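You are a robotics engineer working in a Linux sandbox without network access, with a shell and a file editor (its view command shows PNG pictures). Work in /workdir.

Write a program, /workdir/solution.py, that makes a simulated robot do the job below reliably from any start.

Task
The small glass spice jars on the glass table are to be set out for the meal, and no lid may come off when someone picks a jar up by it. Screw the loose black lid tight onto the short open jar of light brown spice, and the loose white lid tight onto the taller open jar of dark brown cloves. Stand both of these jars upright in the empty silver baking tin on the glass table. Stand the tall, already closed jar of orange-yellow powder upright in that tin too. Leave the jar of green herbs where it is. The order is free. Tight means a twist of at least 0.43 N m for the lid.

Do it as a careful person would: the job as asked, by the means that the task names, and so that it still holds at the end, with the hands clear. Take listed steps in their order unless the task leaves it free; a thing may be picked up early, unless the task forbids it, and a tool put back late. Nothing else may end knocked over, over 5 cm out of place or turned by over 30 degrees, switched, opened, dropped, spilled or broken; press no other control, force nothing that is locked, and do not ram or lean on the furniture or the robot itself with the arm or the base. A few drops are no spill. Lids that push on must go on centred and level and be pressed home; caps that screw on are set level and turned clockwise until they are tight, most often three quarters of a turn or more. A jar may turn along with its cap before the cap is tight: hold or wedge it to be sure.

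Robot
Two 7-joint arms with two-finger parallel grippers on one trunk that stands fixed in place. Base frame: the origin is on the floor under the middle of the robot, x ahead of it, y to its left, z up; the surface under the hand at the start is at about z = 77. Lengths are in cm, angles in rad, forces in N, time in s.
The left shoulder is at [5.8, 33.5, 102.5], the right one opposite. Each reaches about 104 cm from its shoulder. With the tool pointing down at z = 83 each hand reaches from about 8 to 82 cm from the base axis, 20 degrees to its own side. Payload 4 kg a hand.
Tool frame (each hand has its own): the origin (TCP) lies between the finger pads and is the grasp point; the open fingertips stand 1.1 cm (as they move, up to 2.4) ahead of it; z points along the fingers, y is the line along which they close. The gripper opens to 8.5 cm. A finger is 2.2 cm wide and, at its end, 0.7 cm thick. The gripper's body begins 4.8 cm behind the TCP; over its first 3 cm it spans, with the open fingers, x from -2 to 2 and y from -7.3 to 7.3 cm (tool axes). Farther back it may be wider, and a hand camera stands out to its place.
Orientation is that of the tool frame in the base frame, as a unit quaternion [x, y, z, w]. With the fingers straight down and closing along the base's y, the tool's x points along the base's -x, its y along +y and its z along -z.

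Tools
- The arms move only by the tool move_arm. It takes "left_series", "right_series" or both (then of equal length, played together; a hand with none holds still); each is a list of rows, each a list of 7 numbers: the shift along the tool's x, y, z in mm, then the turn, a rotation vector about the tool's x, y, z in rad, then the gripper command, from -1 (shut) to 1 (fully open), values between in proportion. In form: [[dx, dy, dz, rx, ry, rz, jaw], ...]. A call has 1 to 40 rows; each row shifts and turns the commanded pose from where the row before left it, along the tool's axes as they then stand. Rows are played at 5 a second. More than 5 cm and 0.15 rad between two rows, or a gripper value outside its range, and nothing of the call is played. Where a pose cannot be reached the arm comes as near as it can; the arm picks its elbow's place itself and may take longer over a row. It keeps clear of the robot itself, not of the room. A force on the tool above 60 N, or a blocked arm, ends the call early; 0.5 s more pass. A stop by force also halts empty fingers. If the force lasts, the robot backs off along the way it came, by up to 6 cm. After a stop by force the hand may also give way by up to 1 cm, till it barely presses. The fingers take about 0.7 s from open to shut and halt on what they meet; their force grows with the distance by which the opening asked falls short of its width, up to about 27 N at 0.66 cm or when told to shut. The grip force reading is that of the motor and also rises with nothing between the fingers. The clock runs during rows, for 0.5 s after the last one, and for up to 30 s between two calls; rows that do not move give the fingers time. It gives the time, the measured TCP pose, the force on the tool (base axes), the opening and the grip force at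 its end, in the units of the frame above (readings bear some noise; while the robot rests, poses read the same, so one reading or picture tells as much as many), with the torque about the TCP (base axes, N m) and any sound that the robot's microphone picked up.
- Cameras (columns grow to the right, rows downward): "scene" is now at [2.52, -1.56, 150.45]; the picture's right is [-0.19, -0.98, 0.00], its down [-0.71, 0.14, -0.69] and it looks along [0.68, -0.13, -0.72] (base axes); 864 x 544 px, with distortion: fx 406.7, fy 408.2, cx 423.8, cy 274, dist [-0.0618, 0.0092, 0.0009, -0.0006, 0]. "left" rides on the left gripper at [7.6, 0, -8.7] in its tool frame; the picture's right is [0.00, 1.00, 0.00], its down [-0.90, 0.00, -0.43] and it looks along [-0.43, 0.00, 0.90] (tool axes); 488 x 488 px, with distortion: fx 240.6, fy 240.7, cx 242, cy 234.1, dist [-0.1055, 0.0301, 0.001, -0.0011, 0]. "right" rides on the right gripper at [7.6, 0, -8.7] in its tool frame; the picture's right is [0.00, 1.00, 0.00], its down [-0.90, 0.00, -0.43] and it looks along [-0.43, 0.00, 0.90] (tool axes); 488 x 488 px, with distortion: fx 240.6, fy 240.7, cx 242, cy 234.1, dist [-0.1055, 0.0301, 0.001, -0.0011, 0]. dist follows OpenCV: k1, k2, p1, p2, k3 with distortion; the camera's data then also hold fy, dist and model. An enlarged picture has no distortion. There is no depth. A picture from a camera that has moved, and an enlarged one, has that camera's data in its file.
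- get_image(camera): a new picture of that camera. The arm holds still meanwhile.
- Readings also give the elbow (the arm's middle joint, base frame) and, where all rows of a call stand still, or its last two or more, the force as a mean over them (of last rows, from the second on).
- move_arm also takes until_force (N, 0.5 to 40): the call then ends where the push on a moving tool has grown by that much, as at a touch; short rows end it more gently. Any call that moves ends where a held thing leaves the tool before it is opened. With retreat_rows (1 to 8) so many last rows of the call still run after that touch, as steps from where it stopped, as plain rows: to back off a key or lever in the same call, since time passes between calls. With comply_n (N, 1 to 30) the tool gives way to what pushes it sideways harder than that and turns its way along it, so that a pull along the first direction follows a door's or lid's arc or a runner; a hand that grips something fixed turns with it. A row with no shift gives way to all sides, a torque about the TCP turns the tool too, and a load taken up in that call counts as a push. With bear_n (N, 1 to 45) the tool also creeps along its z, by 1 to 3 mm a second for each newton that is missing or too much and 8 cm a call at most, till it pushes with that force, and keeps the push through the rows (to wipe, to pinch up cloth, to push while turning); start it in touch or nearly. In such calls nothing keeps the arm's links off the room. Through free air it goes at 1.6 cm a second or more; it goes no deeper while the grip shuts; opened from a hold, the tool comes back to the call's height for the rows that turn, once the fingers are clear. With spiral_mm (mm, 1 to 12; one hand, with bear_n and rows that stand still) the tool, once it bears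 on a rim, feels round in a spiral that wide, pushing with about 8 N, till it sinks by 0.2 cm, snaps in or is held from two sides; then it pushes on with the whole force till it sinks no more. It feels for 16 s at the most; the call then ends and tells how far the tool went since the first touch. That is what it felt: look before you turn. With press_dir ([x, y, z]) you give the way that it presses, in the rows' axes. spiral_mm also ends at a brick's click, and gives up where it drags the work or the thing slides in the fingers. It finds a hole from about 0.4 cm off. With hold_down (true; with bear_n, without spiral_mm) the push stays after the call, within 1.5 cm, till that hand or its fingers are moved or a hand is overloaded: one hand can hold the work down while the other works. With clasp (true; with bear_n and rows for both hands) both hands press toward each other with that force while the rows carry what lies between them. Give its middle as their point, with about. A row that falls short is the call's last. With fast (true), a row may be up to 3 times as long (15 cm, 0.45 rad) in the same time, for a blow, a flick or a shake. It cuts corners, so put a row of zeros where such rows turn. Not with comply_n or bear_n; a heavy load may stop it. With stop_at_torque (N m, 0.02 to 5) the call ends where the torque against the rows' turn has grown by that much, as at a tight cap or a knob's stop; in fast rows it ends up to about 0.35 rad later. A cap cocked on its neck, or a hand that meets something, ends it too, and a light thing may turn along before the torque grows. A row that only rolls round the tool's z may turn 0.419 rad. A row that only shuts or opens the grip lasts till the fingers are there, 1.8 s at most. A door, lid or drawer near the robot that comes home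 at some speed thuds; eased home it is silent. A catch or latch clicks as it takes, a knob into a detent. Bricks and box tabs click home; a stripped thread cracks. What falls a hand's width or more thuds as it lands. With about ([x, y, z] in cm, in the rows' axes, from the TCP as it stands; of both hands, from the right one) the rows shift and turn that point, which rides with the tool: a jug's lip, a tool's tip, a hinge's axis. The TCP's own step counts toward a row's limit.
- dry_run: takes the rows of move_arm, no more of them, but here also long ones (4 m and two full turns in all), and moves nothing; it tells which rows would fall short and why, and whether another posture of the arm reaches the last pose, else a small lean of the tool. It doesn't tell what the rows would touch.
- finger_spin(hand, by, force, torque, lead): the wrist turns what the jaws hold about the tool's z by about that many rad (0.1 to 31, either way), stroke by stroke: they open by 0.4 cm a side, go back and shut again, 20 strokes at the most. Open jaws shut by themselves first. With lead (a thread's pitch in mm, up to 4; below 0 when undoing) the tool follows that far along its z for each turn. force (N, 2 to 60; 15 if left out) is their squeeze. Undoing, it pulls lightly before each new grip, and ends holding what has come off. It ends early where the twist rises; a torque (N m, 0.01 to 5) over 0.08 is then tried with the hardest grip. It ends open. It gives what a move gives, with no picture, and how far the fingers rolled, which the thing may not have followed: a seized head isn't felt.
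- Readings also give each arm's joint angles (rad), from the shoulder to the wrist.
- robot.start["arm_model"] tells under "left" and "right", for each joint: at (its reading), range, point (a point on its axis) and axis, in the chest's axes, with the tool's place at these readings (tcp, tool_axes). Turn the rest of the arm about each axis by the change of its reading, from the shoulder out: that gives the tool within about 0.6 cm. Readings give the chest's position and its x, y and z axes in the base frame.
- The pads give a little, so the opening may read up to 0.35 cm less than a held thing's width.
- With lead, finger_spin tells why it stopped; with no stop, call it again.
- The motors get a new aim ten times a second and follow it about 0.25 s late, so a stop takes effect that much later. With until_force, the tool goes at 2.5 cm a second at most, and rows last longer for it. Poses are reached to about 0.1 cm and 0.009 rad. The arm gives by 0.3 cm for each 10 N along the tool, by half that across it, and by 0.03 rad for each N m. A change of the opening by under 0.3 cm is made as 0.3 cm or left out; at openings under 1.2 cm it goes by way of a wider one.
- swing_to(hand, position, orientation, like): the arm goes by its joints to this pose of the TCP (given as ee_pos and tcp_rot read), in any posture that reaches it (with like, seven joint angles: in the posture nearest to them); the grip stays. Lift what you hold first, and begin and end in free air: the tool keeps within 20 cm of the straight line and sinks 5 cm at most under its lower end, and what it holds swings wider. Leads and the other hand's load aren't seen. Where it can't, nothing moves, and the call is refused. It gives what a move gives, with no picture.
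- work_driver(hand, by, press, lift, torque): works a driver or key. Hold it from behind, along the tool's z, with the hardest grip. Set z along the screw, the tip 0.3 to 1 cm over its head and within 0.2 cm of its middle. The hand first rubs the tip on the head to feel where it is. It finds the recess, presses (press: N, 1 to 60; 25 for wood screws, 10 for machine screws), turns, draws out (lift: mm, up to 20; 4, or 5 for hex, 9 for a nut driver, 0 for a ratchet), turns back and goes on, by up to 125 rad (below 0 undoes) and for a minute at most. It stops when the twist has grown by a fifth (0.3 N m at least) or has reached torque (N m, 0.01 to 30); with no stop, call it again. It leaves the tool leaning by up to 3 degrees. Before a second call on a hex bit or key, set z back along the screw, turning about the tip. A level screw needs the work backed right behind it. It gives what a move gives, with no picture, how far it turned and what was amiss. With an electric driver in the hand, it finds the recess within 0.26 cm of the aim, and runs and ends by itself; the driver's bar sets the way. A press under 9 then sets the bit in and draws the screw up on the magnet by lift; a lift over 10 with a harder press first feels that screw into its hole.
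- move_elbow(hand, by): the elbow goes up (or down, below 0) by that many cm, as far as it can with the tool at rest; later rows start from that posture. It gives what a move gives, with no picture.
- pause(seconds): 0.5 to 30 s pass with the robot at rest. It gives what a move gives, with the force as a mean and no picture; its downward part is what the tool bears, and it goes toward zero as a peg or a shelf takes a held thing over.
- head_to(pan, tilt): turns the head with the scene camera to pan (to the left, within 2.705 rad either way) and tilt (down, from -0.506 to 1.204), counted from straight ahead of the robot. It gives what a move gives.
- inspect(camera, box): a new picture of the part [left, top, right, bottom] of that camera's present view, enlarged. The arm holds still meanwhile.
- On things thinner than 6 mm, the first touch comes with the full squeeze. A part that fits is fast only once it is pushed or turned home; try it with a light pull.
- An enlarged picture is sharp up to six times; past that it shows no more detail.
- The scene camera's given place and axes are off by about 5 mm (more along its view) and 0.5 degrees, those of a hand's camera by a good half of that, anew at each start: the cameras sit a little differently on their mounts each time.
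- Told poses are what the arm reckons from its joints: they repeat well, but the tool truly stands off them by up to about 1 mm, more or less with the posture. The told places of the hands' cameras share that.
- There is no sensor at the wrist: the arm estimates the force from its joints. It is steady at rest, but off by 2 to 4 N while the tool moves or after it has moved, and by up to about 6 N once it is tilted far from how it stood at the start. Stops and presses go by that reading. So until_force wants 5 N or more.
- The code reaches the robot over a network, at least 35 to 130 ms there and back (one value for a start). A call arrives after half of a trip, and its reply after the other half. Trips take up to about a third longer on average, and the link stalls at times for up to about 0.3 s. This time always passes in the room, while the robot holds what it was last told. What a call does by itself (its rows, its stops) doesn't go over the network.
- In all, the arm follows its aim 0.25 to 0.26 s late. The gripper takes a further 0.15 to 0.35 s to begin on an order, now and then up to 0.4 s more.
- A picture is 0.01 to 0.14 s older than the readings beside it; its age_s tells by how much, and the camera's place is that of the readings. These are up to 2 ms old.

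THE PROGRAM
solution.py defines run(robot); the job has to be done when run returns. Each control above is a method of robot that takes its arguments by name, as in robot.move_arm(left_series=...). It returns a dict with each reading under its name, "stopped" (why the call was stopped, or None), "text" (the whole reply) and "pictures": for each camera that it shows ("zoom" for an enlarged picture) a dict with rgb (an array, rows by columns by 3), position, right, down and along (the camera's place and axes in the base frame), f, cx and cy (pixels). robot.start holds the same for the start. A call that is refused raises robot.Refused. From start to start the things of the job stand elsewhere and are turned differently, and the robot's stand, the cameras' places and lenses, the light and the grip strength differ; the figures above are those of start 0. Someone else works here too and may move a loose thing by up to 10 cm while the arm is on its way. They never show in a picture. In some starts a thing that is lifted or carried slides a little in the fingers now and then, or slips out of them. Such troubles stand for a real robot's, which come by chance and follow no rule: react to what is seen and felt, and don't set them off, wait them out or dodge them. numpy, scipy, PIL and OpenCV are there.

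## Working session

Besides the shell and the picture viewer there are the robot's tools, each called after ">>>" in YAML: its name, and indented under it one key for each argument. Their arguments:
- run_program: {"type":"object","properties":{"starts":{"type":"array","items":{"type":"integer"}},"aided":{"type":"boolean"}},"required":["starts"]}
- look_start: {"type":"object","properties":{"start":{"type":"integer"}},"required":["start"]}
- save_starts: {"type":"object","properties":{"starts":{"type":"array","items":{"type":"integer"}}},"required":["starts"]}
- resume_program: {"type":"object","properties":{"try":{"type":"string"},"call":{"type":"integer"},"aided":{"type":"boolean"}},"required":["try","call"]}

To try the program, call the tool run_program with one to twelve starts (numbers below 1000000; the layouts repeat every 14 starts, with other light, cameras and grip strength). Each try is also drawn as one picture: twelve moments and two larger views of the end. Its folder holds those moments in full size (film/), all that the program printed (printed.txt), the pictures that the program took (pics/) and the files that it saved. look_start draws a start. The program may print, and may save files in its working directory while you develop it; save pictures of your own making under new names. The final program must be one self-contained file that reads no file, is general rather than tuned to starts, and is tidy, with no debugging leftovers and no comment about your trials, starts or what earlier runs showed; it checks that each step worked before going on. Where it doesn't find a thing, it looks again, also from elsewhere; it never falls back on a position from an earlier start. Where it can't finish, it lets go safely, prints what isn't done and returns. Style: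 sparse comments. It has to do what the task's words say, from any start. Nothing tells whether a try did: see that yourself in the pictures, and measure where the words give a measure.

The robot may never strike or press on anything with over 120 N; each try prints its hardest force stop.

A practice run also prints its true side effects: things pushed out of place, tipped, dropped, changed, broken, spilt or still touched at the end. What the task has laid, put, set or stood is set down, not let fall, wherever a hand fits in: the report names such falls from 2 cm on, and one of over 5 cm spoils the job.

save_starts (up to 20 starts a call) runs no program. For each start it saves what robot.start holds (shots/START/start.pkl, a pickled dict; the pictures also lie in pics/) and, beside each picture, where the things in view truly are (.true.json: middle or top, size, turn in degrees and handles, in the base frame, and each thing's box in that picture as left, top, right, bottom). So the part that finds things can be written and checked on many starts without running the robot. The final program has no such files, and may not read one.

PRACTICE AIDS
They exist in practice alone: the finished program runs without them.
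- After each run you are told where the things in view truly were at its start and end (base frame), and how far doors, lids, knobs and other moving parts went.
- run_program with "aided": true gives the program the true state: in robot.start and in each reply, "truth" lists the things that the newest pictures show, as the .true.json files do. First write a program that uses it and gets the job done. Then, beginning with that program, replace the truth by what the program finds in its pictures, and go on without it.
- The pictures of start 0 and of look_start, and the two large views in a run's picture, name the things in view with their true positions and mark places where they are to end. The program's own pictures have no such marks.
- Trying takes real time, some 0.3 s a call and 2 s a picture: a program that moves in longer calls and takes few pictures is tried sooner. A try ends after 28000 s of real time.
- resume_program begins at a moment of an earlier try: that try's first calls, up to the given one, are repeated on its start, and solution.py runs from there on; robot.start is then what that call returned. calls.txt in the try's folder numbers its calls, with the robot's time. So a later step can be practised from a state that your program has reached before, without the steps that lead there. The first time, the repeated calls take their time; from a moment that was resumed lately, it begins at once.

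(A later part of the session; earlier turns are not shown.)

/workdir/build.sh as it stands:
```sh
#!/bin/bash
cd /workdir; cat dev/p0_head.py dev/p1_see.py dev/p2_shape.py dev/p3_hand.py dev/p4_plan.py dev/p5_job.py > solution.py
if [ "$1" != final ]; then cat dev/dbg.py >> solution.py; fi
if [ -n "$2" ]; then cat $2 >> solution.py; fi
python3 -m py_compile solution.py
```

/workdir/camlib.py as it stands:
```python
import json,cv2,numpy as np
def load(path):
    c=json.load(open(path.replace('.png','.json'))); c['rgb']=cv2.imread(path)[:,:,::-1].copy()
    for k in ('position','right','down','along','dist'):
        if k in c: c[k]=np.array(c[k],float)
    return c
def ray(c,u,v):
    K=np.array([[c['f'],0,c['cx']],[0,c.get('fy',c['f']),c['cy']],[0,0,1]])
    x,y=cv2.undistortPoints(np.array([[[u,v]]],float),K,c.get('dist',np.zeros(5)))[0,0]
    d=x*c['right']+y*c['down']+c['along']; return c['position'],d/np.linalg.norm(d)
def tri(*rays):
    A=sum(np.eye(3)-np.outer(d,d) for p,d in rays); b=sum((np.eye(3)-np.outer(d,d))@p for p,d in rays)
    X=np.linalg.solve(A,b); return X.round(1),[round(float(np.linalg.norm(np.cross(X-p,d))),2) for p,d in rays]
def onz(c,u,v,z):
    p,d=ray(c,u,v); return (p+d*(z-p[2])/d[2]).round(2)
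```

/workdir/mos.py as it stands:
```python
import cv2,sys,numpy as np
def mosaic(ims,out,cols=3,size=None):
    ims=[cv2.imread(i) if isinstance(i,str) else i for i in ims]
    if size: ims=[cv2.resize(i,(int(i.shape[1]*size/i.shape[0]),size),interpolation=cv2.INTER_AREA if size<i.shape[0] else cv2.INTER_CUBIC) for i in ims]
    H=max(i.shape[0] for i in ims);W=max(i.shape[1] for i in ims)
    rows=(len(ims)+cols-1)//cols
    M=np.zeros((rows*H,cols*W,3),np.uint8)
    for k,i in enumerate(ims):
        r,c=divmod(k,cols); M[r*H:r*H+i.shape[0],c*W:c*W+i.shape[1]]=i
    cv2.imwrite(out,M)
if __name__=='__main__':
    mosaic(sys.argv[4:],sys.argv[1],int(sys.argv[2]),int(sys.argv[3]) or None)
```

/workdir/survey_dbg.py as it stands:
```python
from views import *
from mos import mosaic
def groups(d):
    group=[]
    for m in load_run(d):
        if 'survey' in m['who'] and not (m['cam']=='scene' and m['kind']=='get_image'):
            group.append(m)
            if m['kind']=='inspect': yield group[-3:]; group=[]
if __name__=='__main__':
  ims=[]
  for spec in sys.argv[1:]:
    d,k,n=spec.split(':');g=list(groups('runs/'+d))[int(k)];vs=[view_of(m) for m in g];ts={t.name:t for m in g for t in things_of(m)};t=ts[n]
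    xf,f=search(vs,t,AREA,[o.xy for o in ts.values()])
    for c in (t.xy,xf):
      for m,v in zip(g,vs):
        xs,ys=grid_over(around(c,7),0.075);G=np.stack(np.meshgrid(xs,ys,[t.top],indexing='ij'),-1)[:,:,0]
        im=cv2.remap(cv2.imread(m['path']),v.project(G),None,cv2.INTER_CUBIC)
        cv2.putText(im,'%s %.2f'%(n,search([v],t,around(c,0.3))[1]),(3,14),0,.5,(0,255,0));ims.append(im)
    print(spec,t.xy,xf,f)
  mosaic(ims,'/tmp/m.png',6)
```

View /tmp/z.png

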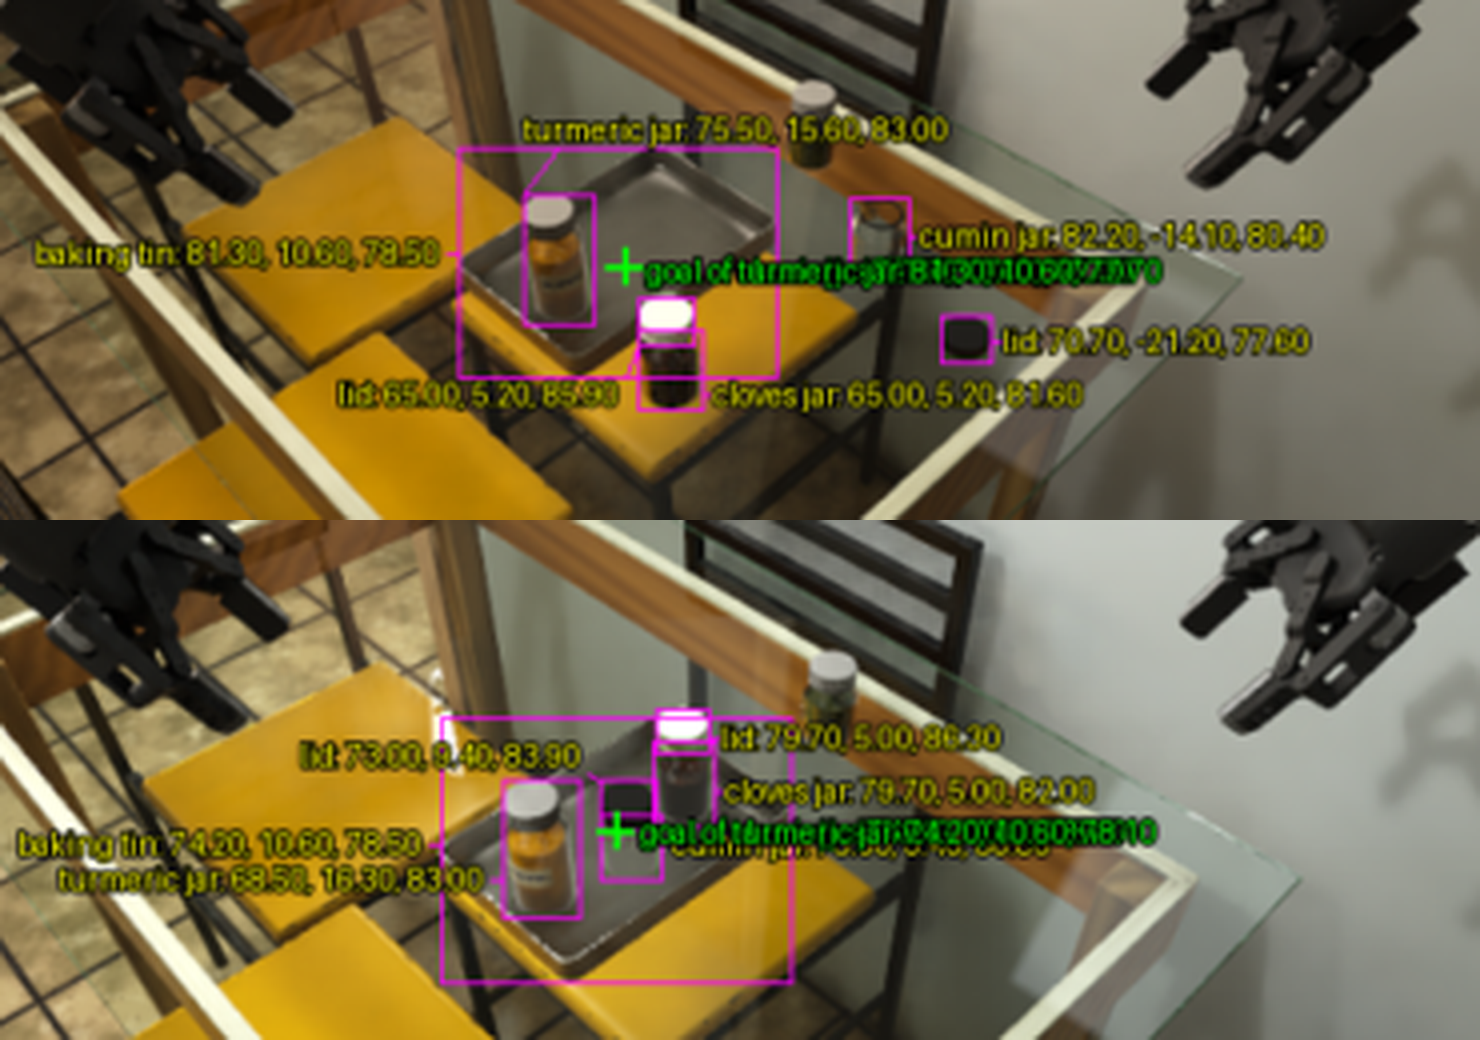

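```bash
cd /workdir && ./build.sh x
```

```text
(no output)
```

>>> run_program:
  starts: [28,29,30,31,32,33,34,35,36,39,40,41]
  aided: true

```text
start 28: the program ran to its end; ended at 546 s after 286 calls; force stops 0; side effects: none; picture: runs/015_start28/film.png
truly, at the start (base frame, cm): cumin jar middle [67.0, -9.3, 80.4], turned 80.0 degrees; baking tin middle [74.2, 10.6, 78.5], turned 135.0 degrees; cloves jar middle [49.9, 9.8, 81.6], turned 165.0 degrees; turmeric jar middle [55.2, -6.7, 82.6], turned -144.0 degrees; lid middle [63.6, -21.2, 77.6], turned 135.0 degrees; lid middle [43.8, -1.4, 77.6], turned 135.0 degrees
truly, at the end (base frame, cm): cumin jar middle [69.5, 9.4, 80.8], turned 87.0 degrees; baking tin middle [74.2, 10.6, 78.5], turned 135.0 degrees; cloves jar middle [82.5, 7.9, 82.0], turned 173.0 degrees; turmeric jar middle [71.3, 19.1, 83.0], turned -117.0 degrees; lid middle [69.5, 9.4, 83.9], turned 33.0 degrees; lid middle [82.5, 7.9, 86.3], turned 27.0 degrees
The white lid is tightened to 1.15 N m.
The black lid is tightened to 0.87 N m.

start 29: the program ran to its end; ended at 567 s after 308 calls; force stops 0; side effects: none; picture: runs/015_start29/film.png
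truly, at the start (base frame, cm): cumin jar middle [75.4, -16.8, 80.4], turned -60.0 degrees; baking tin middle [74.2, 10.6, 78.5], turned 135.0 degrees; cloves jar middle [63.7, -2.1, 81.6], turned 132.0 degrees; turmeric jar middle [59.5, -11.8, 82.6], turned 97.0 degrees; lid middle [43.8, -1.4, 77.6], turned 135.0 degrees; lid middle [63.6, -21.2, 77.6], turned 135.0 degrees
truly, at the end (base frame, cm): cumin jar middle [69.5, 8.9, 80.8], turned -40.0 degrees; baking tin middle [74.2, 10.6, 78.5], turned 135.0 degrees; cloves jar middle [82.2, 7.6, 82.0], turned 147.0 degrees; turmeric jar middle [71.0, 19.1, 83.0], turned 155.0 degrees; lid middle [69.5, 8.9, 83.9], turned 46.0 degrees; lid middle [82.2, 7.6, 86.3], turned 24.0 degrees
The white lid is tightened to 0.87 N m.
The black lid is tightened to 0.90 N m.

start 30: the program ran to its end; ended at 562 s after 312 calls; force stops 0; side effects: none; picture: runs/015_start30/film.png
truly, at the start (base frame, cm): cumin jar middle [70.2, -17.7, 80.4], turned 56.0 degrees; baking tin middle [74.2, 3.5, 78.5], turned 135.0 degrees; cloves jar middle [47.5, 4.4, 81.6], turned 76.0 degrees; turmeric jar middle [52.8, -11.3, 82.6], turned -165.0 degrees; lid middle [43.8, -8.5, 77.6], turned 135.0 degrees; lid middle [63.6, -28.3, 77.6], turned 135.0 degrees
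truly, at the end (base frame, cm): cumin jar middle [73.8, 0.4, 80.8], turned 70.0 degrees; baking tin middle [74.2, 3.5, 78.5], turned 135.0 degrees; cloves jar middle [83.0, 0.2, 82.0], turned 82.0 degrees; turmeric jar middle [71.2, 11.9, 83.0], turned -136.0 degrees; lid middle [73.8, 0.4, 83.9], turned 12.0 degrees
The white lid is tightened to 0.92 N m.
Looking again: the jar of cloves slipped from the left hand.
The black lid is tightened to 1.23 N m.
Looking again: the right hand did not get there (fell short).

start 31: the program ran to its end; ended at 551 s after 298 calls; force stops 0; side effects: none; picture: runs/015_start31/film.png
truly, at the start (base frame, cm): cumin jar middle [72.8, -14.2, 80.4], turned -126.0 degrees; baking tin middle [74.2, 10.6, 78.5], turned 135.0 degrees; cloves jar middle [57.5, 8.0, 81.6], turned -109.0 degrees; turmeric jar middle [60.3, -13.2, 82.6], turned -139.0 degrees; lid middle [43.8, -1.4, 77.6], turned 135.0 degrees; lid middle [63.6, -21.2, 77.6], turned 135.0 degrees
truly, at the end (base frame, cm): cumin jar middle [69.3, 9.1, 80.8], turned -111.0 degrees; baking tin middle [74.2, 10.6, 78.5], turned 135.0 degrees; cloves jar middle [81.7, 8.0, 82.0], turned -89.0 degrees; turmeric jar middle [70.8, 19.2, 83.0], turned -111.0 degrees; lid middle [69.3, 9.1, 83.9], turned 41.0 degrees; lid middle [81.7, 8.0, 86.3], turned 32.0 degrees
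The white lid is tightened to 0.87 N m.
Looking again: the jar of cloves slipped from the left hand.
The black lid is tightened to 0.93 N m.

start 32: the program ran to its end; ended at 637 s after 366 calls; force stops 0; side effects: none; picture: runs/015_start32/film.png
truly, at the start (base frame, cm): cumin jar middle [65.2, -12.3, 80.4], turned 178.0 degrees; baking tin middle [74.2, 10.6, 78.5], turned 135.0 degrees; cloves jar middle [51.3, 15.9, 81.6], turned -172.0 degrees; turmeric jar middle [52.5, -8.0, 82.6], turned 18.0 degrees; lid middle [43.8, -1.4, 77.6], turned 135.0 degrees; lid middle [63.6, -21.2, 77.6], turned 135.0 degrees
truly, at the end (base frame, cm): cumin jar middle [72.2, 5.8, 80.8], turned 180.0 degrees; baking tin middle [74.2, 10.6, 78.5], turned 135.0 degrees; cloves jar middle [82.1, 7.3, 82.0], turned 168.0 degrees; turmeric jar middle [70.8, 18.3, 83.0], turned 47.0 degrees; lid middle [72.2, 5.8, 83.9], turned 22.0 degrees; lid middle [82.1, 7.3, 86.3], turned -9.0 degrees
Looking again: the white lid took only 0.05 N m.
The white lid is tightened to 0.86 N m.
The black lid is tightened to 0.52 N m.

start 33: the program ran to its end; ended at 510 s after 278 calls; force stops 0; side effects: none; picture: runs/015_start33/film.png
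truly, at the start (base frame, cm): cumin jar middle [70.3, -8.1, 80.4], turned -104.0 degrees; baking tin middle [74.2, 10.6, 78.5], turned 135.0 degrees; cloves jar middle [48.8, 12.3, 81.6], turned 67.0 degrees; turmeric jar middle [54.0, 1.8, 82.6], turned 34.0 degrees; lid middle [43.8, -1.4, 77.6], turned 135.0 degrees; lid middle [63.6, -21.2, 77.6], turned 135.0 degrees
truly, at the end (base frame, cm): cumin jar middle [71.1, 7.6, 80.8], turned -103.0 degrees; baking tin middle [74.2, 10.6, 78.5], turned 135.0 degrees; cloves jar middle [82.4, 7.6, 82.0], turned 70.0 degrees; turmeric jar middle [70.8, 18.8, 83.0], turned 54.0 degrees; lid middle [71.1, 7.6, 83.9], turned 26.0 degrees; lid middle [82.4, 7.6, 86.3], turned 21.0 degrees
The white lid is tightened to 1.01 N m.
The black lid is tightened to 1.06 N m.

start 34: the program ran to its end; ended at 344 s after 166 calls; force stops 0; side effects: none; picture: runs/015_start34/film.png
truly, at the start (base frame, cm): cumin jar middle [72.6, -10.8, 80.4], turned 11.0 degrees; baking tin middle [77.8, 7.1, 78.5], turned 135.0 degrees; cloves jar middle [46.8, 4.5, 81.6], turned 134.0 degrees; turmeric jar middle [57.1, -10.3, 82.6], turned -22.0 degrees; lid middle [47.4, -4.9, 77.6], turned 135.0 degrees; lid middle [67.2, -24.7, 77.6], turned 135.0 degrees
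truly, at the end (base frame, cm): cumin jar middle [72.6, -10.8, 80.4], turned 11.0 degrees; baking tin middle [77.8, 7.1, 78.5], turned 135.0 degrees; cloves jar middle [85.3, 3.4, 82.0], turned 135.0 degrees; turmeric jar middle [74.1, 14.8, 83.0], turned 3.0 degrees; lid middle [67.2, -24.7, 77.6], turned 135.0 degrees
The white lid is tightened to 0.87 N m.
Not done: the jar of light brown spice is not closed tight.

start 35: the program ran to its end; ended at 535 s after 287 calls; force stops 0; side effects: none; picture: runs/015_start35/film.png
truly, at the start (base frame, cm): cumin jar middle [72.3, -7.6, 80.4], turned 65.0 degrees; baking tin middle [74.2, 10.6, 78.5], turned 135.0 degrees; cloves jar middle [56.4, 0.9, 81.6], turned 27.0 degrees; turmeric jar middle [60.4, -13.4, 82.6], turned -136.0 degrees; lid middle [43.8, -1.4, 77.6], turned 135.0 degrees; lid middle [63.6, -21.2, 77.6], turned 135.0 degrees
truly, at the end (base frame, cm): cumin jar middle [70.9, 7.6, 80.8], turned 49.0 degrees; baking tin middle [74.2, 10.6, 78.5], turned 135.0 degrees; cloves jar middle [82.1, 7.6, 82.0], turned 31.0 degrees; turmeric jar middle [70.9, 19.0, 83.0], turned -108.0 degrees; lid middle [70.9, 7.6, 83.9], turned 19.0 degrees; lid middle [82.1, 7.6, 86.3], turned 17.0 degrees
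The white lid is tightened to 1.08 N m.
The black lid is tightened to 1.05 N m.

start 36: the program ran to its end; ended at 564 s after 294 calls; force stops 0; side effects: none; picture: runs/015_start36/film.png
truly, at the start (base frame, cm): cumin jar middle [79.9, -8.3, 80.4], turned 11.0 degrees; baking tin middle [81.3, 10.6, 78.5], turned 135.0 degrees; cloves jar middle [53.6, 9.8, 81.6], turned 164.0 degrees; turmeric jar middle [61.2, -7.9, 82.6], turned -99.0 degrees; lid middle [50.9, -1.4, 77.6], turned 135.0 degrees; lid middle [70.7, -21.2, 77.6], turned 135.0 degrees
truly, at the end (base frame, cm): cumin jar middle [75.9, 10.1, 80.8], turned 9.0 degrees; baking tin middle [81.3, 10.6, 78.5], turned 135.0 degrees; cloves jar middle [89.9, 7.6, 82.0], turned 177.0 degrees; turmeric jar middle [78.7, 19.5, 83.0], turned -73.0 degrees; lid middle [75.9, 10.1, 83.9], turned 30.0 degrees; lid middle [89.9, 7.6, 86.3], turned 34.0 degrees; oregano jar middle [97.6, -8.5, 81.1], turned 135.0 degrees
The white lid is tightened to 0.88 N m.
The black lid is tightened to 1.10 N m.

start 39: the program ran to its end; ended at 558 s after 314 calls; force stops 0; side effects: none; picture: runs/015_start39/film.png
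truly, at the start (base frame, cm): cumin jar middle [71.1, -2.8, 80.4], turned 0.0 degrees; baking tin middle [74.2, 17.7, 78.5], turned 135.0 degrees; cloves jar middle [56.1, 26.0, 81.6], turned 5.0 degrees; turmeric jar middle [61.1, 2.7, 82.6], turned -63.0 degrees; lid middle [43.8, 5.7, 77.6], turned 135.0 degrees; lid middle [63.6, -14.1, 77.6], turned 135.0 degrees
truly, at the end (base frame, cm): cumin jar middle [68.2, 17.0, 80.8], turned 45.0 degrees; baking tin middle [74.2, 17.7, 78.5], turned 135.0 degrees; cloves jar middle [82.3, 14.4, 82.0], turned -9.0 degrees; turmeric jar middle [71.0, 25.7, 83.0], turned -40.0 degrees; lid middle [68.2, 17.0, 83.9], turned 60.0 degrees; lid middle [82.3, 14.4, 86.3], turned 4.0 degrees
The white lid is tightened to 0.85 N m.
The black lid is tightened to 0.89 N m.

start 40: the program ran to its end; ended at 605 s after 333 calls; force stops 0; side effects: none; picture: runs/015_start40/film.png
truly, at the start (base frame, cm): cumin jar middle [77.0, -13.2, 80.4], turned -60.0 degrees; baking tin middle [74.2, 10.6, 78.5], turned 135.0 degrees; cloves jar middle [56.1, 17.7, 81.6], turned 134.0 degrees; turmeric jar middle [64.3, -3.7, 82.6], turned -63.0 degrees; lid middle [43.8, -1.4, 77.6], turned 135.0 degrees; lid middle [63.6, -21.2, 77.6], turned 135.0 degrees
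truly, at the end (base frame, cm): cumin jar middle [70.0, 8.9, 80.8], turned -42.0 degrees; baking tin middle [74.2, 10.6, 78.5], turned 135.0 degrees; cloves jar middle [82.9, 7.4, 82.0], turned 147.0 degrees; turmeric jar middle [71.7, 19.0, 83.0], turned -42.0 degrees; lid middle [70.0, 8.9, 83.9], turned 34.0 degrees; lid middle [82.9, 7.4, 86.3], turned 25.0 degrees
Looking again: the jar of cloves has no level place to stand.
The white lid is tightened to 0.89 N m.
The black lid is tightened to 1.07 N m.

start 41: the program ran to its end; ended at 554 s after 308 calls; force stops 0; side effects: none; picture: runs/015_start41/film.png
truly, at the start (base frame, cm): cumin jar middle [82.2, -14.1, 80.4], turned 139.0 degrees; baking tin middle [81.3, 10.6, 78.5], turned 135.0 degrees; cloves jar middle [65.1, 5.2, 81.6], turned 123.0 degrees; turmeric jar middle [67.0, -9.8, 82.6], turned -92.0 degrees; lid middle [50.9, -1.4, 77.6], turned 135.0 degrees; lid middle [70.7, -21.2, 77.6], turned 135.0 degrees
truly, at the end (base frame, cm): cumin jar middle [75.4, 10.8, 80.8], turned 139.0 degrees; baking tin middle [81.3, 10.6, 78.5], turned 135.0 degrees; cloves jar middle [90.2, 7.5, 82.0], turned 100.0 degrees; turmeric jar middle [78.8, 19.1, 83.0], turned -67.0 degrees; lid middle [75.4, 10.8, 83.9], turned 11.0 degrees
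The white lid is tightened to 0.56 N m.
The black lid is tightened to 0.73 N m.
```

```bash
cd /workdir && grep 'light brown\|black lid' runs/015_start34/log.txt | cut -c1-110 | awk 'NR<=8'; echo ...; tail -n 42 runs/015_start34/log.txt | grep 'search' | cut -c1-120; for s in 32 41; do echo == $s; grep 'YAW\|!!!' runs/015_start$s/log.txt | sed -e "s/    YAW //" -e "s/[][(),']//g" | awk '{printf "%s | ", $0} END {print ""}' | sed -e 's/clove//g; s/cumin//g; s/lid//g; s/\.0 / /g; s/  */ /g' | fold -w 220; grep -m1 'take>grip' runs/015_start$s/log.txt | grep -o ' g[0-9].*'; done
```

```text
    search jar of light brown spice (array([ 72.94, -10.48]), 0.6533255577087402)
    search black lid (array([ 66.92, -24.62]), 0.6975420316060384)
    search jar of light brown spice (array([ 72.94, -10.34]), 0.612310791015625)
    search black lid (array([ 66.92, -24.48]), 0.674428653717041)
    search jar of light brown spice (array([ 72.94, -10.34]), 0.521818478902181)
    search black lid (array([ 66.78, -24.48]), 0.6756370067596436)
    search jar of light brown spice (array([ 72.94, -10.48]), 0.652457078297933)
    search black lid (array([ 66.92, -24.48]), 0.9099961439768474)
...
    search jar of orange-yellow powder (array([72.71, 14.94]), 0.2)
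    search jar of cloves (array([85.35,  3.63]), 1.0383739590644836)
    search jar of herbs (array([ 93.86, -11.68]), 0.9502970099449157)
    search_tin  (Tin(xy=array([76.8,  6.4]), yaw=np.float64(2.356194490192345)), 0.4605540502071381)
    search jar of orange-yellow powder (array([74.34, 15.14]), 0.8668888727823894)
    search jar of cloves (array([85.68,  3.66]), 0.7909216403961181)
    search jar of herbs (array([ 92.54, -12.58]), 0.7752947330474853)
    search jar of light brown spice (array([ 72.94, -10.48]), 0.6581605275472006)
    search black lid (array([ 66.92, -24.62]), 0.9082076072692871)
    search_tin  (Tin(xy=array([76.8,  6.4]), yaw=np.float64(2.356194490192345)), 0.4949378836154938)
    search jar of orange-yellow powder (array([74.2 , 14.86]), 0.8565913677215575)
    search jar of cloves (array([84.28,  2.68]), 0.6775615215301514)
    search jar of herbs (array([ 92.68, -12.3 ]), 0.8567206382751464)
    search jar of light brown spice (array([ 72.8 , -10.34]), 0.611698055267334)
    search black lid (array([ 66.92, -24.48]), 0.8830027103424072)
    search_tin  (Tin(xy=array([76.8,  6.4]), yaw=np.float64(2.356194490192345)), 0.5066273081302644)
    search jar of orange-yellow powder (array([74.2, 15. ]), 0.9038320700327556)
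    search jar of cloves (array([85.4 ,  3.66]), 0.7154567559560141)
    search jar of herbs (array([ 92.68, -12.3 ]), 0.8567206382751464)
    search jar of light brown spice (array([ 72.8 , -10.34]), 0.5253055095672607)
    search black lid (array([ 66.78, -24.48]), 0.8852896213531494)
== 32
 -171 -158 0.2 0.28 | -171 122 0.38 0.34 | -171 42 0.31 0.27 | -171 26 -0.06 0.69 | -172 25 0.39 0.4 | -172 24 0.71 0.02 | -173 23 0.92 -0.13 | -173 22 1 -0.2 | -173 21 1.07 -0.23 | -173 19 1.1 -0.26 | -173 18 1.11 -0.29
 | -173 17 1.23 -0.33 | -173 15 1.24 -0.37 | -173 14 1.19 -0.41 | -173 13 1.15 -0.38 | -173 11 1.15 -0.41 | -173 10 1.11 -0.38 | -173 9 1.18 -0.48 | -175 8 0.91 -0.33 | -176 6 1.04 -0.45 | -178 5 0.96 -0.42 | -179 3 0.78
 -0.24 | 179 1 0.6 -0.16 | 177 0 0.63 -0.06 | 176 -1 0.74 -0.2 | 174 -3 0.36 -0.08 | 173 -5 0.44 -0.07 | 172 -5 0.23 0.06 | 171 -6 0.4 -0.39 | !!! the white took only 0.05 N m | 170 -6 -0.23 0.97 | 169 -7 0.25 0.26 | 168
 -8 0.58 -0.18 | 168 -9 0.82 -0.4 | 167 -10 0.9 -0.43 | 167 -10 1.01 -0.41 | 167 -10 0.88 -0.39 | 167 -10 0.84 -0.34 | 167 -10 0.77 -0.35 | 167 -10 0.76 -0.34 | 167 -10 0.8 -0.41 | 166 -11 0.97 -0.51 | 166 -11 1.03 -0.58
 | 166 -12 1.08 -0.64 | 165 -12 0.59 -0.34 | 164 -13 1.05 -0.63 | -171 -138 0.4 -0.04 | -171 142 0.2 -0.04 | -171 62 0.25 -0.1 | -170 44 -0.03 0.47 | -170 43 0.24 -0.04 | -171 42 0.62 -0.32 | -171 41 0.83 -0.47 | -171 40
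 0.79 -0.52 | -171 38 0.8 -0.55 | -172 37 0.85 -0.6 | -172 35 0.84 -0.6 | -172 34 0.84 -0.6 | -172 32 0.87 -0.61 | -172 31 0.91 -0.59 | -172 30 0.96 -0.75 | -172 30 1 -0.74 | -172 30 0.99 -0.74 | -172 30 0.92 -0.67 | -17
2 30 0.95 -0.68 | -172 30 0.94 -0.68 | -172 30 1 -0.68 | -173 30 1.08 -0.76 | -174 28 0.95 -0.76 | -176 26 0.92 -0.73 | -177 25 0.93 -0.65 | -179 23 0.81 -0.59 | 179 22 0.78 -0.53 | 179 22 0.51 0.04 | 178 20 0.89 -0.19 |
 
 g5.15/28.5 
== 41
 122 -163 0.1 -0.25 | 122 117 0.01 -0.27 | 122 37 0.08 -0.23 | 122 20 -0.24 0.15 | 121 19 0.08 -0.23 | 120 18 0.4 -0.56 | 120 17 0.74 -0.83 | 120 15 0.64 -0.87 | 120 14 0.56 -0.87 | 120 13 0.74 -0.96 | 120 12 0.79 -0.99 
| 117 9 0.46 -0.65 | 116 8 0.6 -0.79 | 115 6 0.52 -0.59 | 114 5 0.52 -0.63 | 111 3 0.47 -0.49 | 110 2 0.52 -0.47 | 108 0 0.6 -0.65 | 107 -1 0.63 -0.64 | 107 -2 0.79 -0.65 | 107 -3 0.89 -0.71 | 107 -5 0.9 -0.7 | 106 -6 0.
83 -0.72 | 107 -7 0.84 -0.73 | 106 -8 0.84 -0.75 | 106 -9 0.75 -0.77 | 106 -8 0.71 -0.73 | 106 -8 0.23 -0.29 | 105 -10 0.76 -0.9 | 160 -138 0.12 -0.22 | 160 142 0.08 -0.17 | 160 62 0.12 -0.09 | 159 40 -0.22 0.2 | 159 39 
0.21 -0.09 | 158 38 0.47 -0.4 | 158 37 0.79 -0.67 | 158 35 0.68 -0.67 | 158 34 0.63 -0.68 | 158 33 0.71 -0.69 | 158 31 0.69 -0.71 | 158 30 0.75 -0.69 | 157 29 0.95 -0.94 | 155 27 0.95 -0.87 | 154 26 0.87 -0.85 | 152 24 0
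.78 -0.72 | 150 22 0.74 -0.63 | 149 20 0.62 -0.6 | 147 19 0.58 -0.57 | 146 17 0.54 -0.48 | 144 16 0.56 -0.46 | 142 14 0.41 -0.37 | 141 12 0.25 -0.25 | 139 11 0.34 -0.29 | 138 10 0.5 -0.48 | 137 9 0.64 -0.7 | 136 8 0.87 -
0.89 | 135 7 0.44 -0.25 | 135 6 0.98 -0.81 | 
 g5.21/35.3 
```

```bash
cd /workdir && for s in 30 31 40; do echo == $s; grep -v 'search\|pinpoint\|get_image' runs/015_start$s/log.txt | grep -B9 -A3 '!!!' | sed -e 's/move_arm //' -e 's/, /,/g' -e 's/ Tz[^ ]*//' -e 's/stow>transfer>//' -e 's/the force on the tool changed.*/force/' | cut -c1-210; done
```

```text
== 30
    TRUTH lid[47.4,4.3,85.9]T0inl[ 1.72  0.   -1.84]
114 [carry>move] t220.1 l p[47.28,4.41,85.6] az-35.3 ln39.8 F[-1.1,2.3,-0.9] g5.07/42.3 
    TRUTH clove[47.4,4.4,83.8]T0inl[-1.07 -0.06  1.45] lid[47.4,4.4,88.1]T0inl[ 1.68 -0.07 -1.85]
115 [carry>move] t222.2 l p[53.62,0.63,85.55] az-33.3 ln39.8 F[-0.2,3.5,2.3] g4.33/18.5  || stopped in row 9 (left hand): the held thing left the tool; the commanded pose is now the measured one
    TRUTH clove[52.8,1.3,81.6]T1inl[-3.34 -0.1   2.36] lid[52.8,1.3,85.9]T1inl[-0.58 -0.11 -0.94]
116 pause [carry>move>check_load] t223.2 l p[53.61,0.64,85.56] az-33.2 ln39.8 F[-0.2,3.2,0.8] g4.33/40.3 t223.2 r p[42.03,-41.96,108.0] az59.9 ln0.3 F[1.2,-2.3,-0.6] Tz-0.27/-0.02 g8.46/0.1 seconds=0.5
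117 [carry>move>check_load] t224.6 l p[53.61,0.66,85.56] az-33.2 ln39.8 F[-0.2,3.0,0.6] g4.33/40.7 until_force=5.0 || stopped in row 4 (left hand): force
118 [carry>move>check_load>set_gap] t226.0 l p[53.62,0.66,85.55] az-33.2 ln39.8 F[0.2,2.7,0.7] g8.5/0.0 
119 pause [carry>move>check_load] t227.5 l p[53.62,0.66,85.56] az-33.2 ln39.8 F[0.2,2.6,0.7] g8.5/0.1 t227.5 r p[42.02,-41.96,108.0] az59.9 ln0.3 F[1.1,-2.0,-0.3] Tz-0.16/-0.01 g8.46/0.0 seconds=1.0
!!! the jar of cloves slipped from the left hand
120 [let_go] t229.1 l p[53.63,0.56,96.55] az-33.4 ln39.8 F[-1.5,2.5,0.5] g8.5/0.1 
121 [survey>move_together] t231.7 l p[57.06,29.03,109.98] az-90.2 ln35.2 F[0.4,0.9,0.7] g8.5/0.0 t231.7 r p[57.95,-27.97,109.96] az89.9 ln31.9 F[2.1,0.6,-2.2] Tz0.04/0.12 g8.46/0.1 
124 head_to [survey>overview] 
--
    TRUTH cumin[55.7,-8.1,82.6]T0inr[-0.21 -0.01  0.5 ] lid[55.7,-8.1,85.7]T0inr[ 1.33 -0.02 -2.19]
296 [carry>move] t547.0 r p[73.85,0.34,85.04] az25.9 ln30.0 F[1.6,-1.1,-2.9] g4.99/42.6 
    TRUTH cumin[73.9,0.4,84.5]T0inr[-0.21 -0.03  0.5 ] lid[73.9,0.4,87.6]T0inr[ 1.34 -0.04 -2.18] lid[83.0,0.2,86.3]T0
297 [leave>touch] t550.7 r p[73.78,0.34,81.36] az26.0 ln30.0 F[0.9,-1.0,0.5] g4.99/42.4 until_force=6.0 || stopped in row 15 (right hand): force
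    TRUTH cumin[73.8,0.4,80.8]T0inr[-0.24 -0.04  0.51] lid[73.8,0.4,83.9]T0inr[ 1.31 -0.05 -2.18] lid[83.0,0.2,86.3]T0
298 [leave>set_gap] t552.0 r p[73.78,0.35,81.36] az26.0 ln30.0 F[1.2,-0.8,-0.1] g8.03/0.0 
    TRUTH lid[73.8,0.4,83.9]T0 lid[83.0,0.2,86.3]T0
299 [leave>move] t553.4 r p[73.91,0.26,85.41] az26.0 ln29.9 F[0.3,-1.0,-0.7] g8.03/0.0  || right hand out of reach,approached as far as the arm can: row 4 (row 4: joint 1 at its end (1 is at the shoulder); shor
    TRUTH lid[73.8,0.4,83.9]T0 lid[83.0,0.2,86.3]T0
!!! the right hand did not get there (fell short)
300 [let_go] t554.3 r p[74.02,0.03,86.56] az25.5 ln30.0 F[-0.4,-0.3,-1.5] g8.03/0.1  || right hand out of reach,approached as far as the arm can: row 2 (row 2: joint 1 at its end (1 is at the shoulder); short b
    TRUTH lid[73.8,0.4,83.9]T0 lid[83.0,0.2,86.3]T0
301 [survey>move_together] t556.9 l p[56.98,28.96,109.97] az-89.8 ln35.1 F[-1.0,0.3,0.9] g6.98/0.1 t556.9 r p[57.83,-28.16,100.08] az89.4 ln32.2 F[2.1,-0.2,0.1] Tz0.11/-0.01 g8.03/0.1 
== 31
    TRUTH clove[57.4,8.2,81.6]T0inl[-1.33 -0.05  1.32] lid[57.4,8.2,85.9]T0inl[ 0.83 -0.06 -2.4 ]
112 [carry>move] t218.7 l p[57.94,8.16,85.63] az4.0 ln30.2 F[1.5,1.8,-3.6] g5.11/36.4 
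    TRUTH clove[57.4,8.2,83.8]T0inl[-1.38 -0.07  1.31] lid[57.4,8.2,88.1]T0inl[ 0.78 -0.08 -2.4 ]
113 [carry>move] t220.3 l p[58.83,8.19,87.65] az3.1 ln30.0 F[2.1,1.3,0.4] g4.28/26.0  || stopped in row 6 (left hand): the held thing left the tool; the commanded pose is now the measured one
    TRUTH clove[58.6,8.2,81.6]T1 lid[58.7,8.2,85.9]T1inl[-0.99 -0.01  1.45]
114 pause [carry>move>check_load] t221.4 l p[58.83,8.2,87.65] az3.0 ln30.0 F[1.6,1.3,-0.1] g4.28/35.0 t221.4 r p[42.1,-42.1,107.95] az60.2 ln0.1 F[3.1,2.6,-0.1] Tz-0.02/-0.01 g8.51/0.1 seconds=0.5
115 [carry>move>check_load] t222.7 l p[58.83,8.2,87.65] az3.0 ln30.0 F[1.7,1.4,-0.2] g4.28/34.7 until_force=5.0 || stopped in row 4 (left hand): force
116 [carry>move>check_load>set_gap] t224.1 l p[58.83,8.2,87.66] az3.1 ln30.1 F[2.1,1.5,-0.3] g8.51/0.1 
117 pause [carry>move>check_load] t225.6 l p[58.83,8.2,87.65] az3.1 ln30.1 F[2.0,1.2,-0.5] g8.51/0.0 t225.6 r p[42.1,-42.1,107.95] az60.2 ln0.1 F[3.0,2.4,-0.1] Tz0.02/0.02 g8.51/0.0 seconds=1.0
!!! the jar of cloves slipped from the left hand
118 [let_go] t227.2 l p[58.83,8.2,96.51] az3.0 ln30.0 F[2.1,3.3,-0.8] g8.51/0.0 
119 [survey>move_together] t231.5 l p[57.07,29.05,109.97] az-89.8 ln35.1 F[1.6,0.6,-0.2] g8.51/0.1 t231.5 r p[57.99,-28.03,110.08] az89.9 ln32.0 F[-0.4,2.7,-1.6] Tz-0.16/-0.11 g8.51/0.1 
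122 head_to [survey>overview] 
== 40
32 [close>relocate>transfer>take>set_gap] t56.7 l p[56.22,17.58,96.4] az-17.5 ln0.3 F[-0.4,0.6,0.2] g8.08/0.0 
33 [close>relocate>transfer>take>move] t60.5 l p[56.2,17.59,89.31] az-17.5 ln0.3 F[0.5,0.6,0.2] g8.08/0.2 until_force=9.0
35 [close>relocate>transfer>take>move] t63.9 l p[56.23,17.53,83.07] az-17.5 ln0.3 F[0.0,1.4,0.8] g8.08/0.0 until_force=9.0
36 [close>relocate>transfer>take>grip>set_gap] t65.7 l p[56.23,17.54,83.09] az-17.5 ln0.4 F[-0.3,1.6,0.8] g5.16/39.4 
37 [close>relocate>transfer>carry>move] t67.7 l p[56.22,17.56,85.27] az-17.5 ln0.1 F[-0.6,-0.5,-0.9] g5.08/37.4 
    TRUTH clove[56.0,17.6,81.7]T3inl[-0.22  0.02  3.57]
38 [close>relocate>transfer>carry>move] t71.1 l p[50.0,11.82,85.45] az-26.1 ln0.0 F[-0.5,2.3,4.1] g4.88/38.2 
    TRUTH clove[49.9,11.9,81.6]T0inl[-0.13 -0.03  3.85]
39 [close>relocate>transfer>leave>touch] t72.3 l p[49.99,11.83,85.55] az-26.1 ln0.0 F[-0.5,2.0,2.9] g4.84/35.9 until_force=6.0 || stopped in row 4 (left hand): force
!!! the jar of cloves has no level place to stand
40 [let_go] t74.0 l p[49.98,11.94,86.98] az-26.2 ln0.2 F[-1.5,1.7,1.7] g3.76/38.6 
41 [let_go] t76.6 l p[56.18,17.68,87.06] az-17.5 ln0.5 F[-1.4,-0.9,2.2] g3.72/37.2 
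    TRUTH clove[56.1,17.7,81.6]T0inl[-0.09 -0.04  5.46]
```

```bash
cd /workdir && cat survey_eval.py | head -50; cat views.py; ls runs/015_start34/pics/*.png | head -12 | tr '\n' ' '; cd runs/015_start34/pics; python3 ../../../mos.py /tmp/m.png 3 488 $(ls *_left.png *_right.png *_zoom.png | sort | sed -n 3,8p)
```

```text
from survey_dbg import *
import multiprocessing as mp, copy
src=open('dev/p1_see.py').read(); src=src[src.index('def search_tin'):]
exec(src.replace('def search_tin(views, area, last, cell=0.4)','def false_tin(views, area, last, true, cell=0.4)').replace("        i, j = np.unravel","        score[np.hypot(xs[:,None]-true[0],ys[None]-true[1])<3]=0\n        i, j = np.unravel"))
def one(d):
    out=[];herb=[t for m in load_run(d) for t in m['truth'] if t['name']=='oregano jar'][0]
    for g in groups(d):
        vs=[view_of(m) for m in g];ts={t.name:t for m in g for t in things_of(m)};line=''
        ts['herb']=Thing('herb',8.2,0,xy=np.array(herb['centre'][:2]))
        T=[t for m in g for t in m['truth'] if t['name']=='baking tin'][0]['centre'][:2];tin0=Tin(np.array(T),rad(135))
        done=[]
        for t in ts.values(): t.base=0.4*(tin0.inset(t.xy)>0)
        for t in sorted(ts.values(),key=lambda t:-t.top):
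            for v in vs: v.hide_behind(done,t.top)
            u=copy.copy(t);u.xy=None
            xy,s=search(vs,u,around(t.xy,2));xf,f=search(vs,u,AREA,done+[t])
            line+=' %s %.2f/%.2f'%(t.name,s,f)+('(d%.0f)'%dist(xf,t.xy) if f>0.6 else '');done.append(t)
        tin,s=search_tin(vs,AREA,None);f,fs=false_tin(vs,AREA,None,T)
        out.append(d[9:]+line+' tin %.2f e%.1f y%.0f/%.2f d%.0f'%(s,dist(tin.xy,T),np.degrees(tin.yaw),fs,dist(f.xy,T)))
    return out
if __name__=='__main__':
    with mp.Pool(2) as p:
        for o in p.imap(one,sys.argv[1:]): print('\n'.join(o),flush=True)
import json,glob,sys,time
import camlib
exec(''.join(open(f'dev/{f}.py').read() for f in ('p0_head','p1_see','p2_shape')))
np.set_printoptions(precision=2,suppress=True)
def load_run(d):
    pics=[p for p in sorted(glob.glob(d+'/pics/*.png')) if '/000_' not in p]
    metas=[json.loads(l) for l in open(d+'/meta.jsonl')]
    assert len(pics)==len(metas),(d,len(pics),len(metas))
    state={}
    for p,m in zip(pics,metas):
        m['path']=p
        yield m
def view_of(m):
    v=View(camlib.load(m['path']),1.8 if m['cam']=='scene' else 0.5); h=m['cam']
    if h!='scene':
        R=Rotation.from_quat(m[h+'_tcp_rot']).as_matrix()
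        for part in gripper_parts(m[h+'_finger_gap']): v.hide(part@R.T+m[h+'_ee_pos'])
    return v
def things_of(m):
    "Things with true places, as far as this picture shows them"
    out=[];T=m['truth'];lids=[t for t in T if t['name']=='lid']
    for t in T:
        c=np.array(t['centre']);on=[l for l in lids if dist(l['centre'][:2],c[:2])<0.5 and l is not t]
        if t['name']=='turmeric jar': th=Thing('turm',11.2,0,'orange')
        elif t['name']=='oregano jar': th=Thing('herb',8.2,0)
        elif t['name']=='cloves jar': th=Thing('clovC',9.55,1,'brown') if on or c[2]>81.8 else Thing('clovO',9.2,1,'brown',lid=1)
        elif t['name']=='cumin jar': th=Thing('cumC',7.15,-1) if on or c[2]>80.6 else Thing('cumO',6.8,-1,lid=1)
        elif t['name']=='lid' and c[2]<78:
            v=view_of(m);col,seen=v.plane(c[:1],c[1:2],78.3)
            if not seen[0,0]: continue
            th=Thing('white',1.3,1,is_lid=True) if col[0,0,0]>5.0 else Thing('black',1.3,-1,is_lid=True)
        else: continue
        th.xy=c[:2];out.append(th)
    return out
runs/015_start34/pics/000_left.png runs/015_start34/pics/000_right.png runs/015_start34/pics/000_scene.png runs/015_start34/pics/002_left.png runs/015_start34/pics/003_right.png runs/015_start34/pics/006_scene.png runs/015_start34/pics/007_zoom.png runs/015_start34/pics/010_left.png runs/015_start34/pics/011_right.png runs/015_start34/pics/014_left.png runs/015_start34/pics/015_right.png runs/015_start34/pics/020_left.png 
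```

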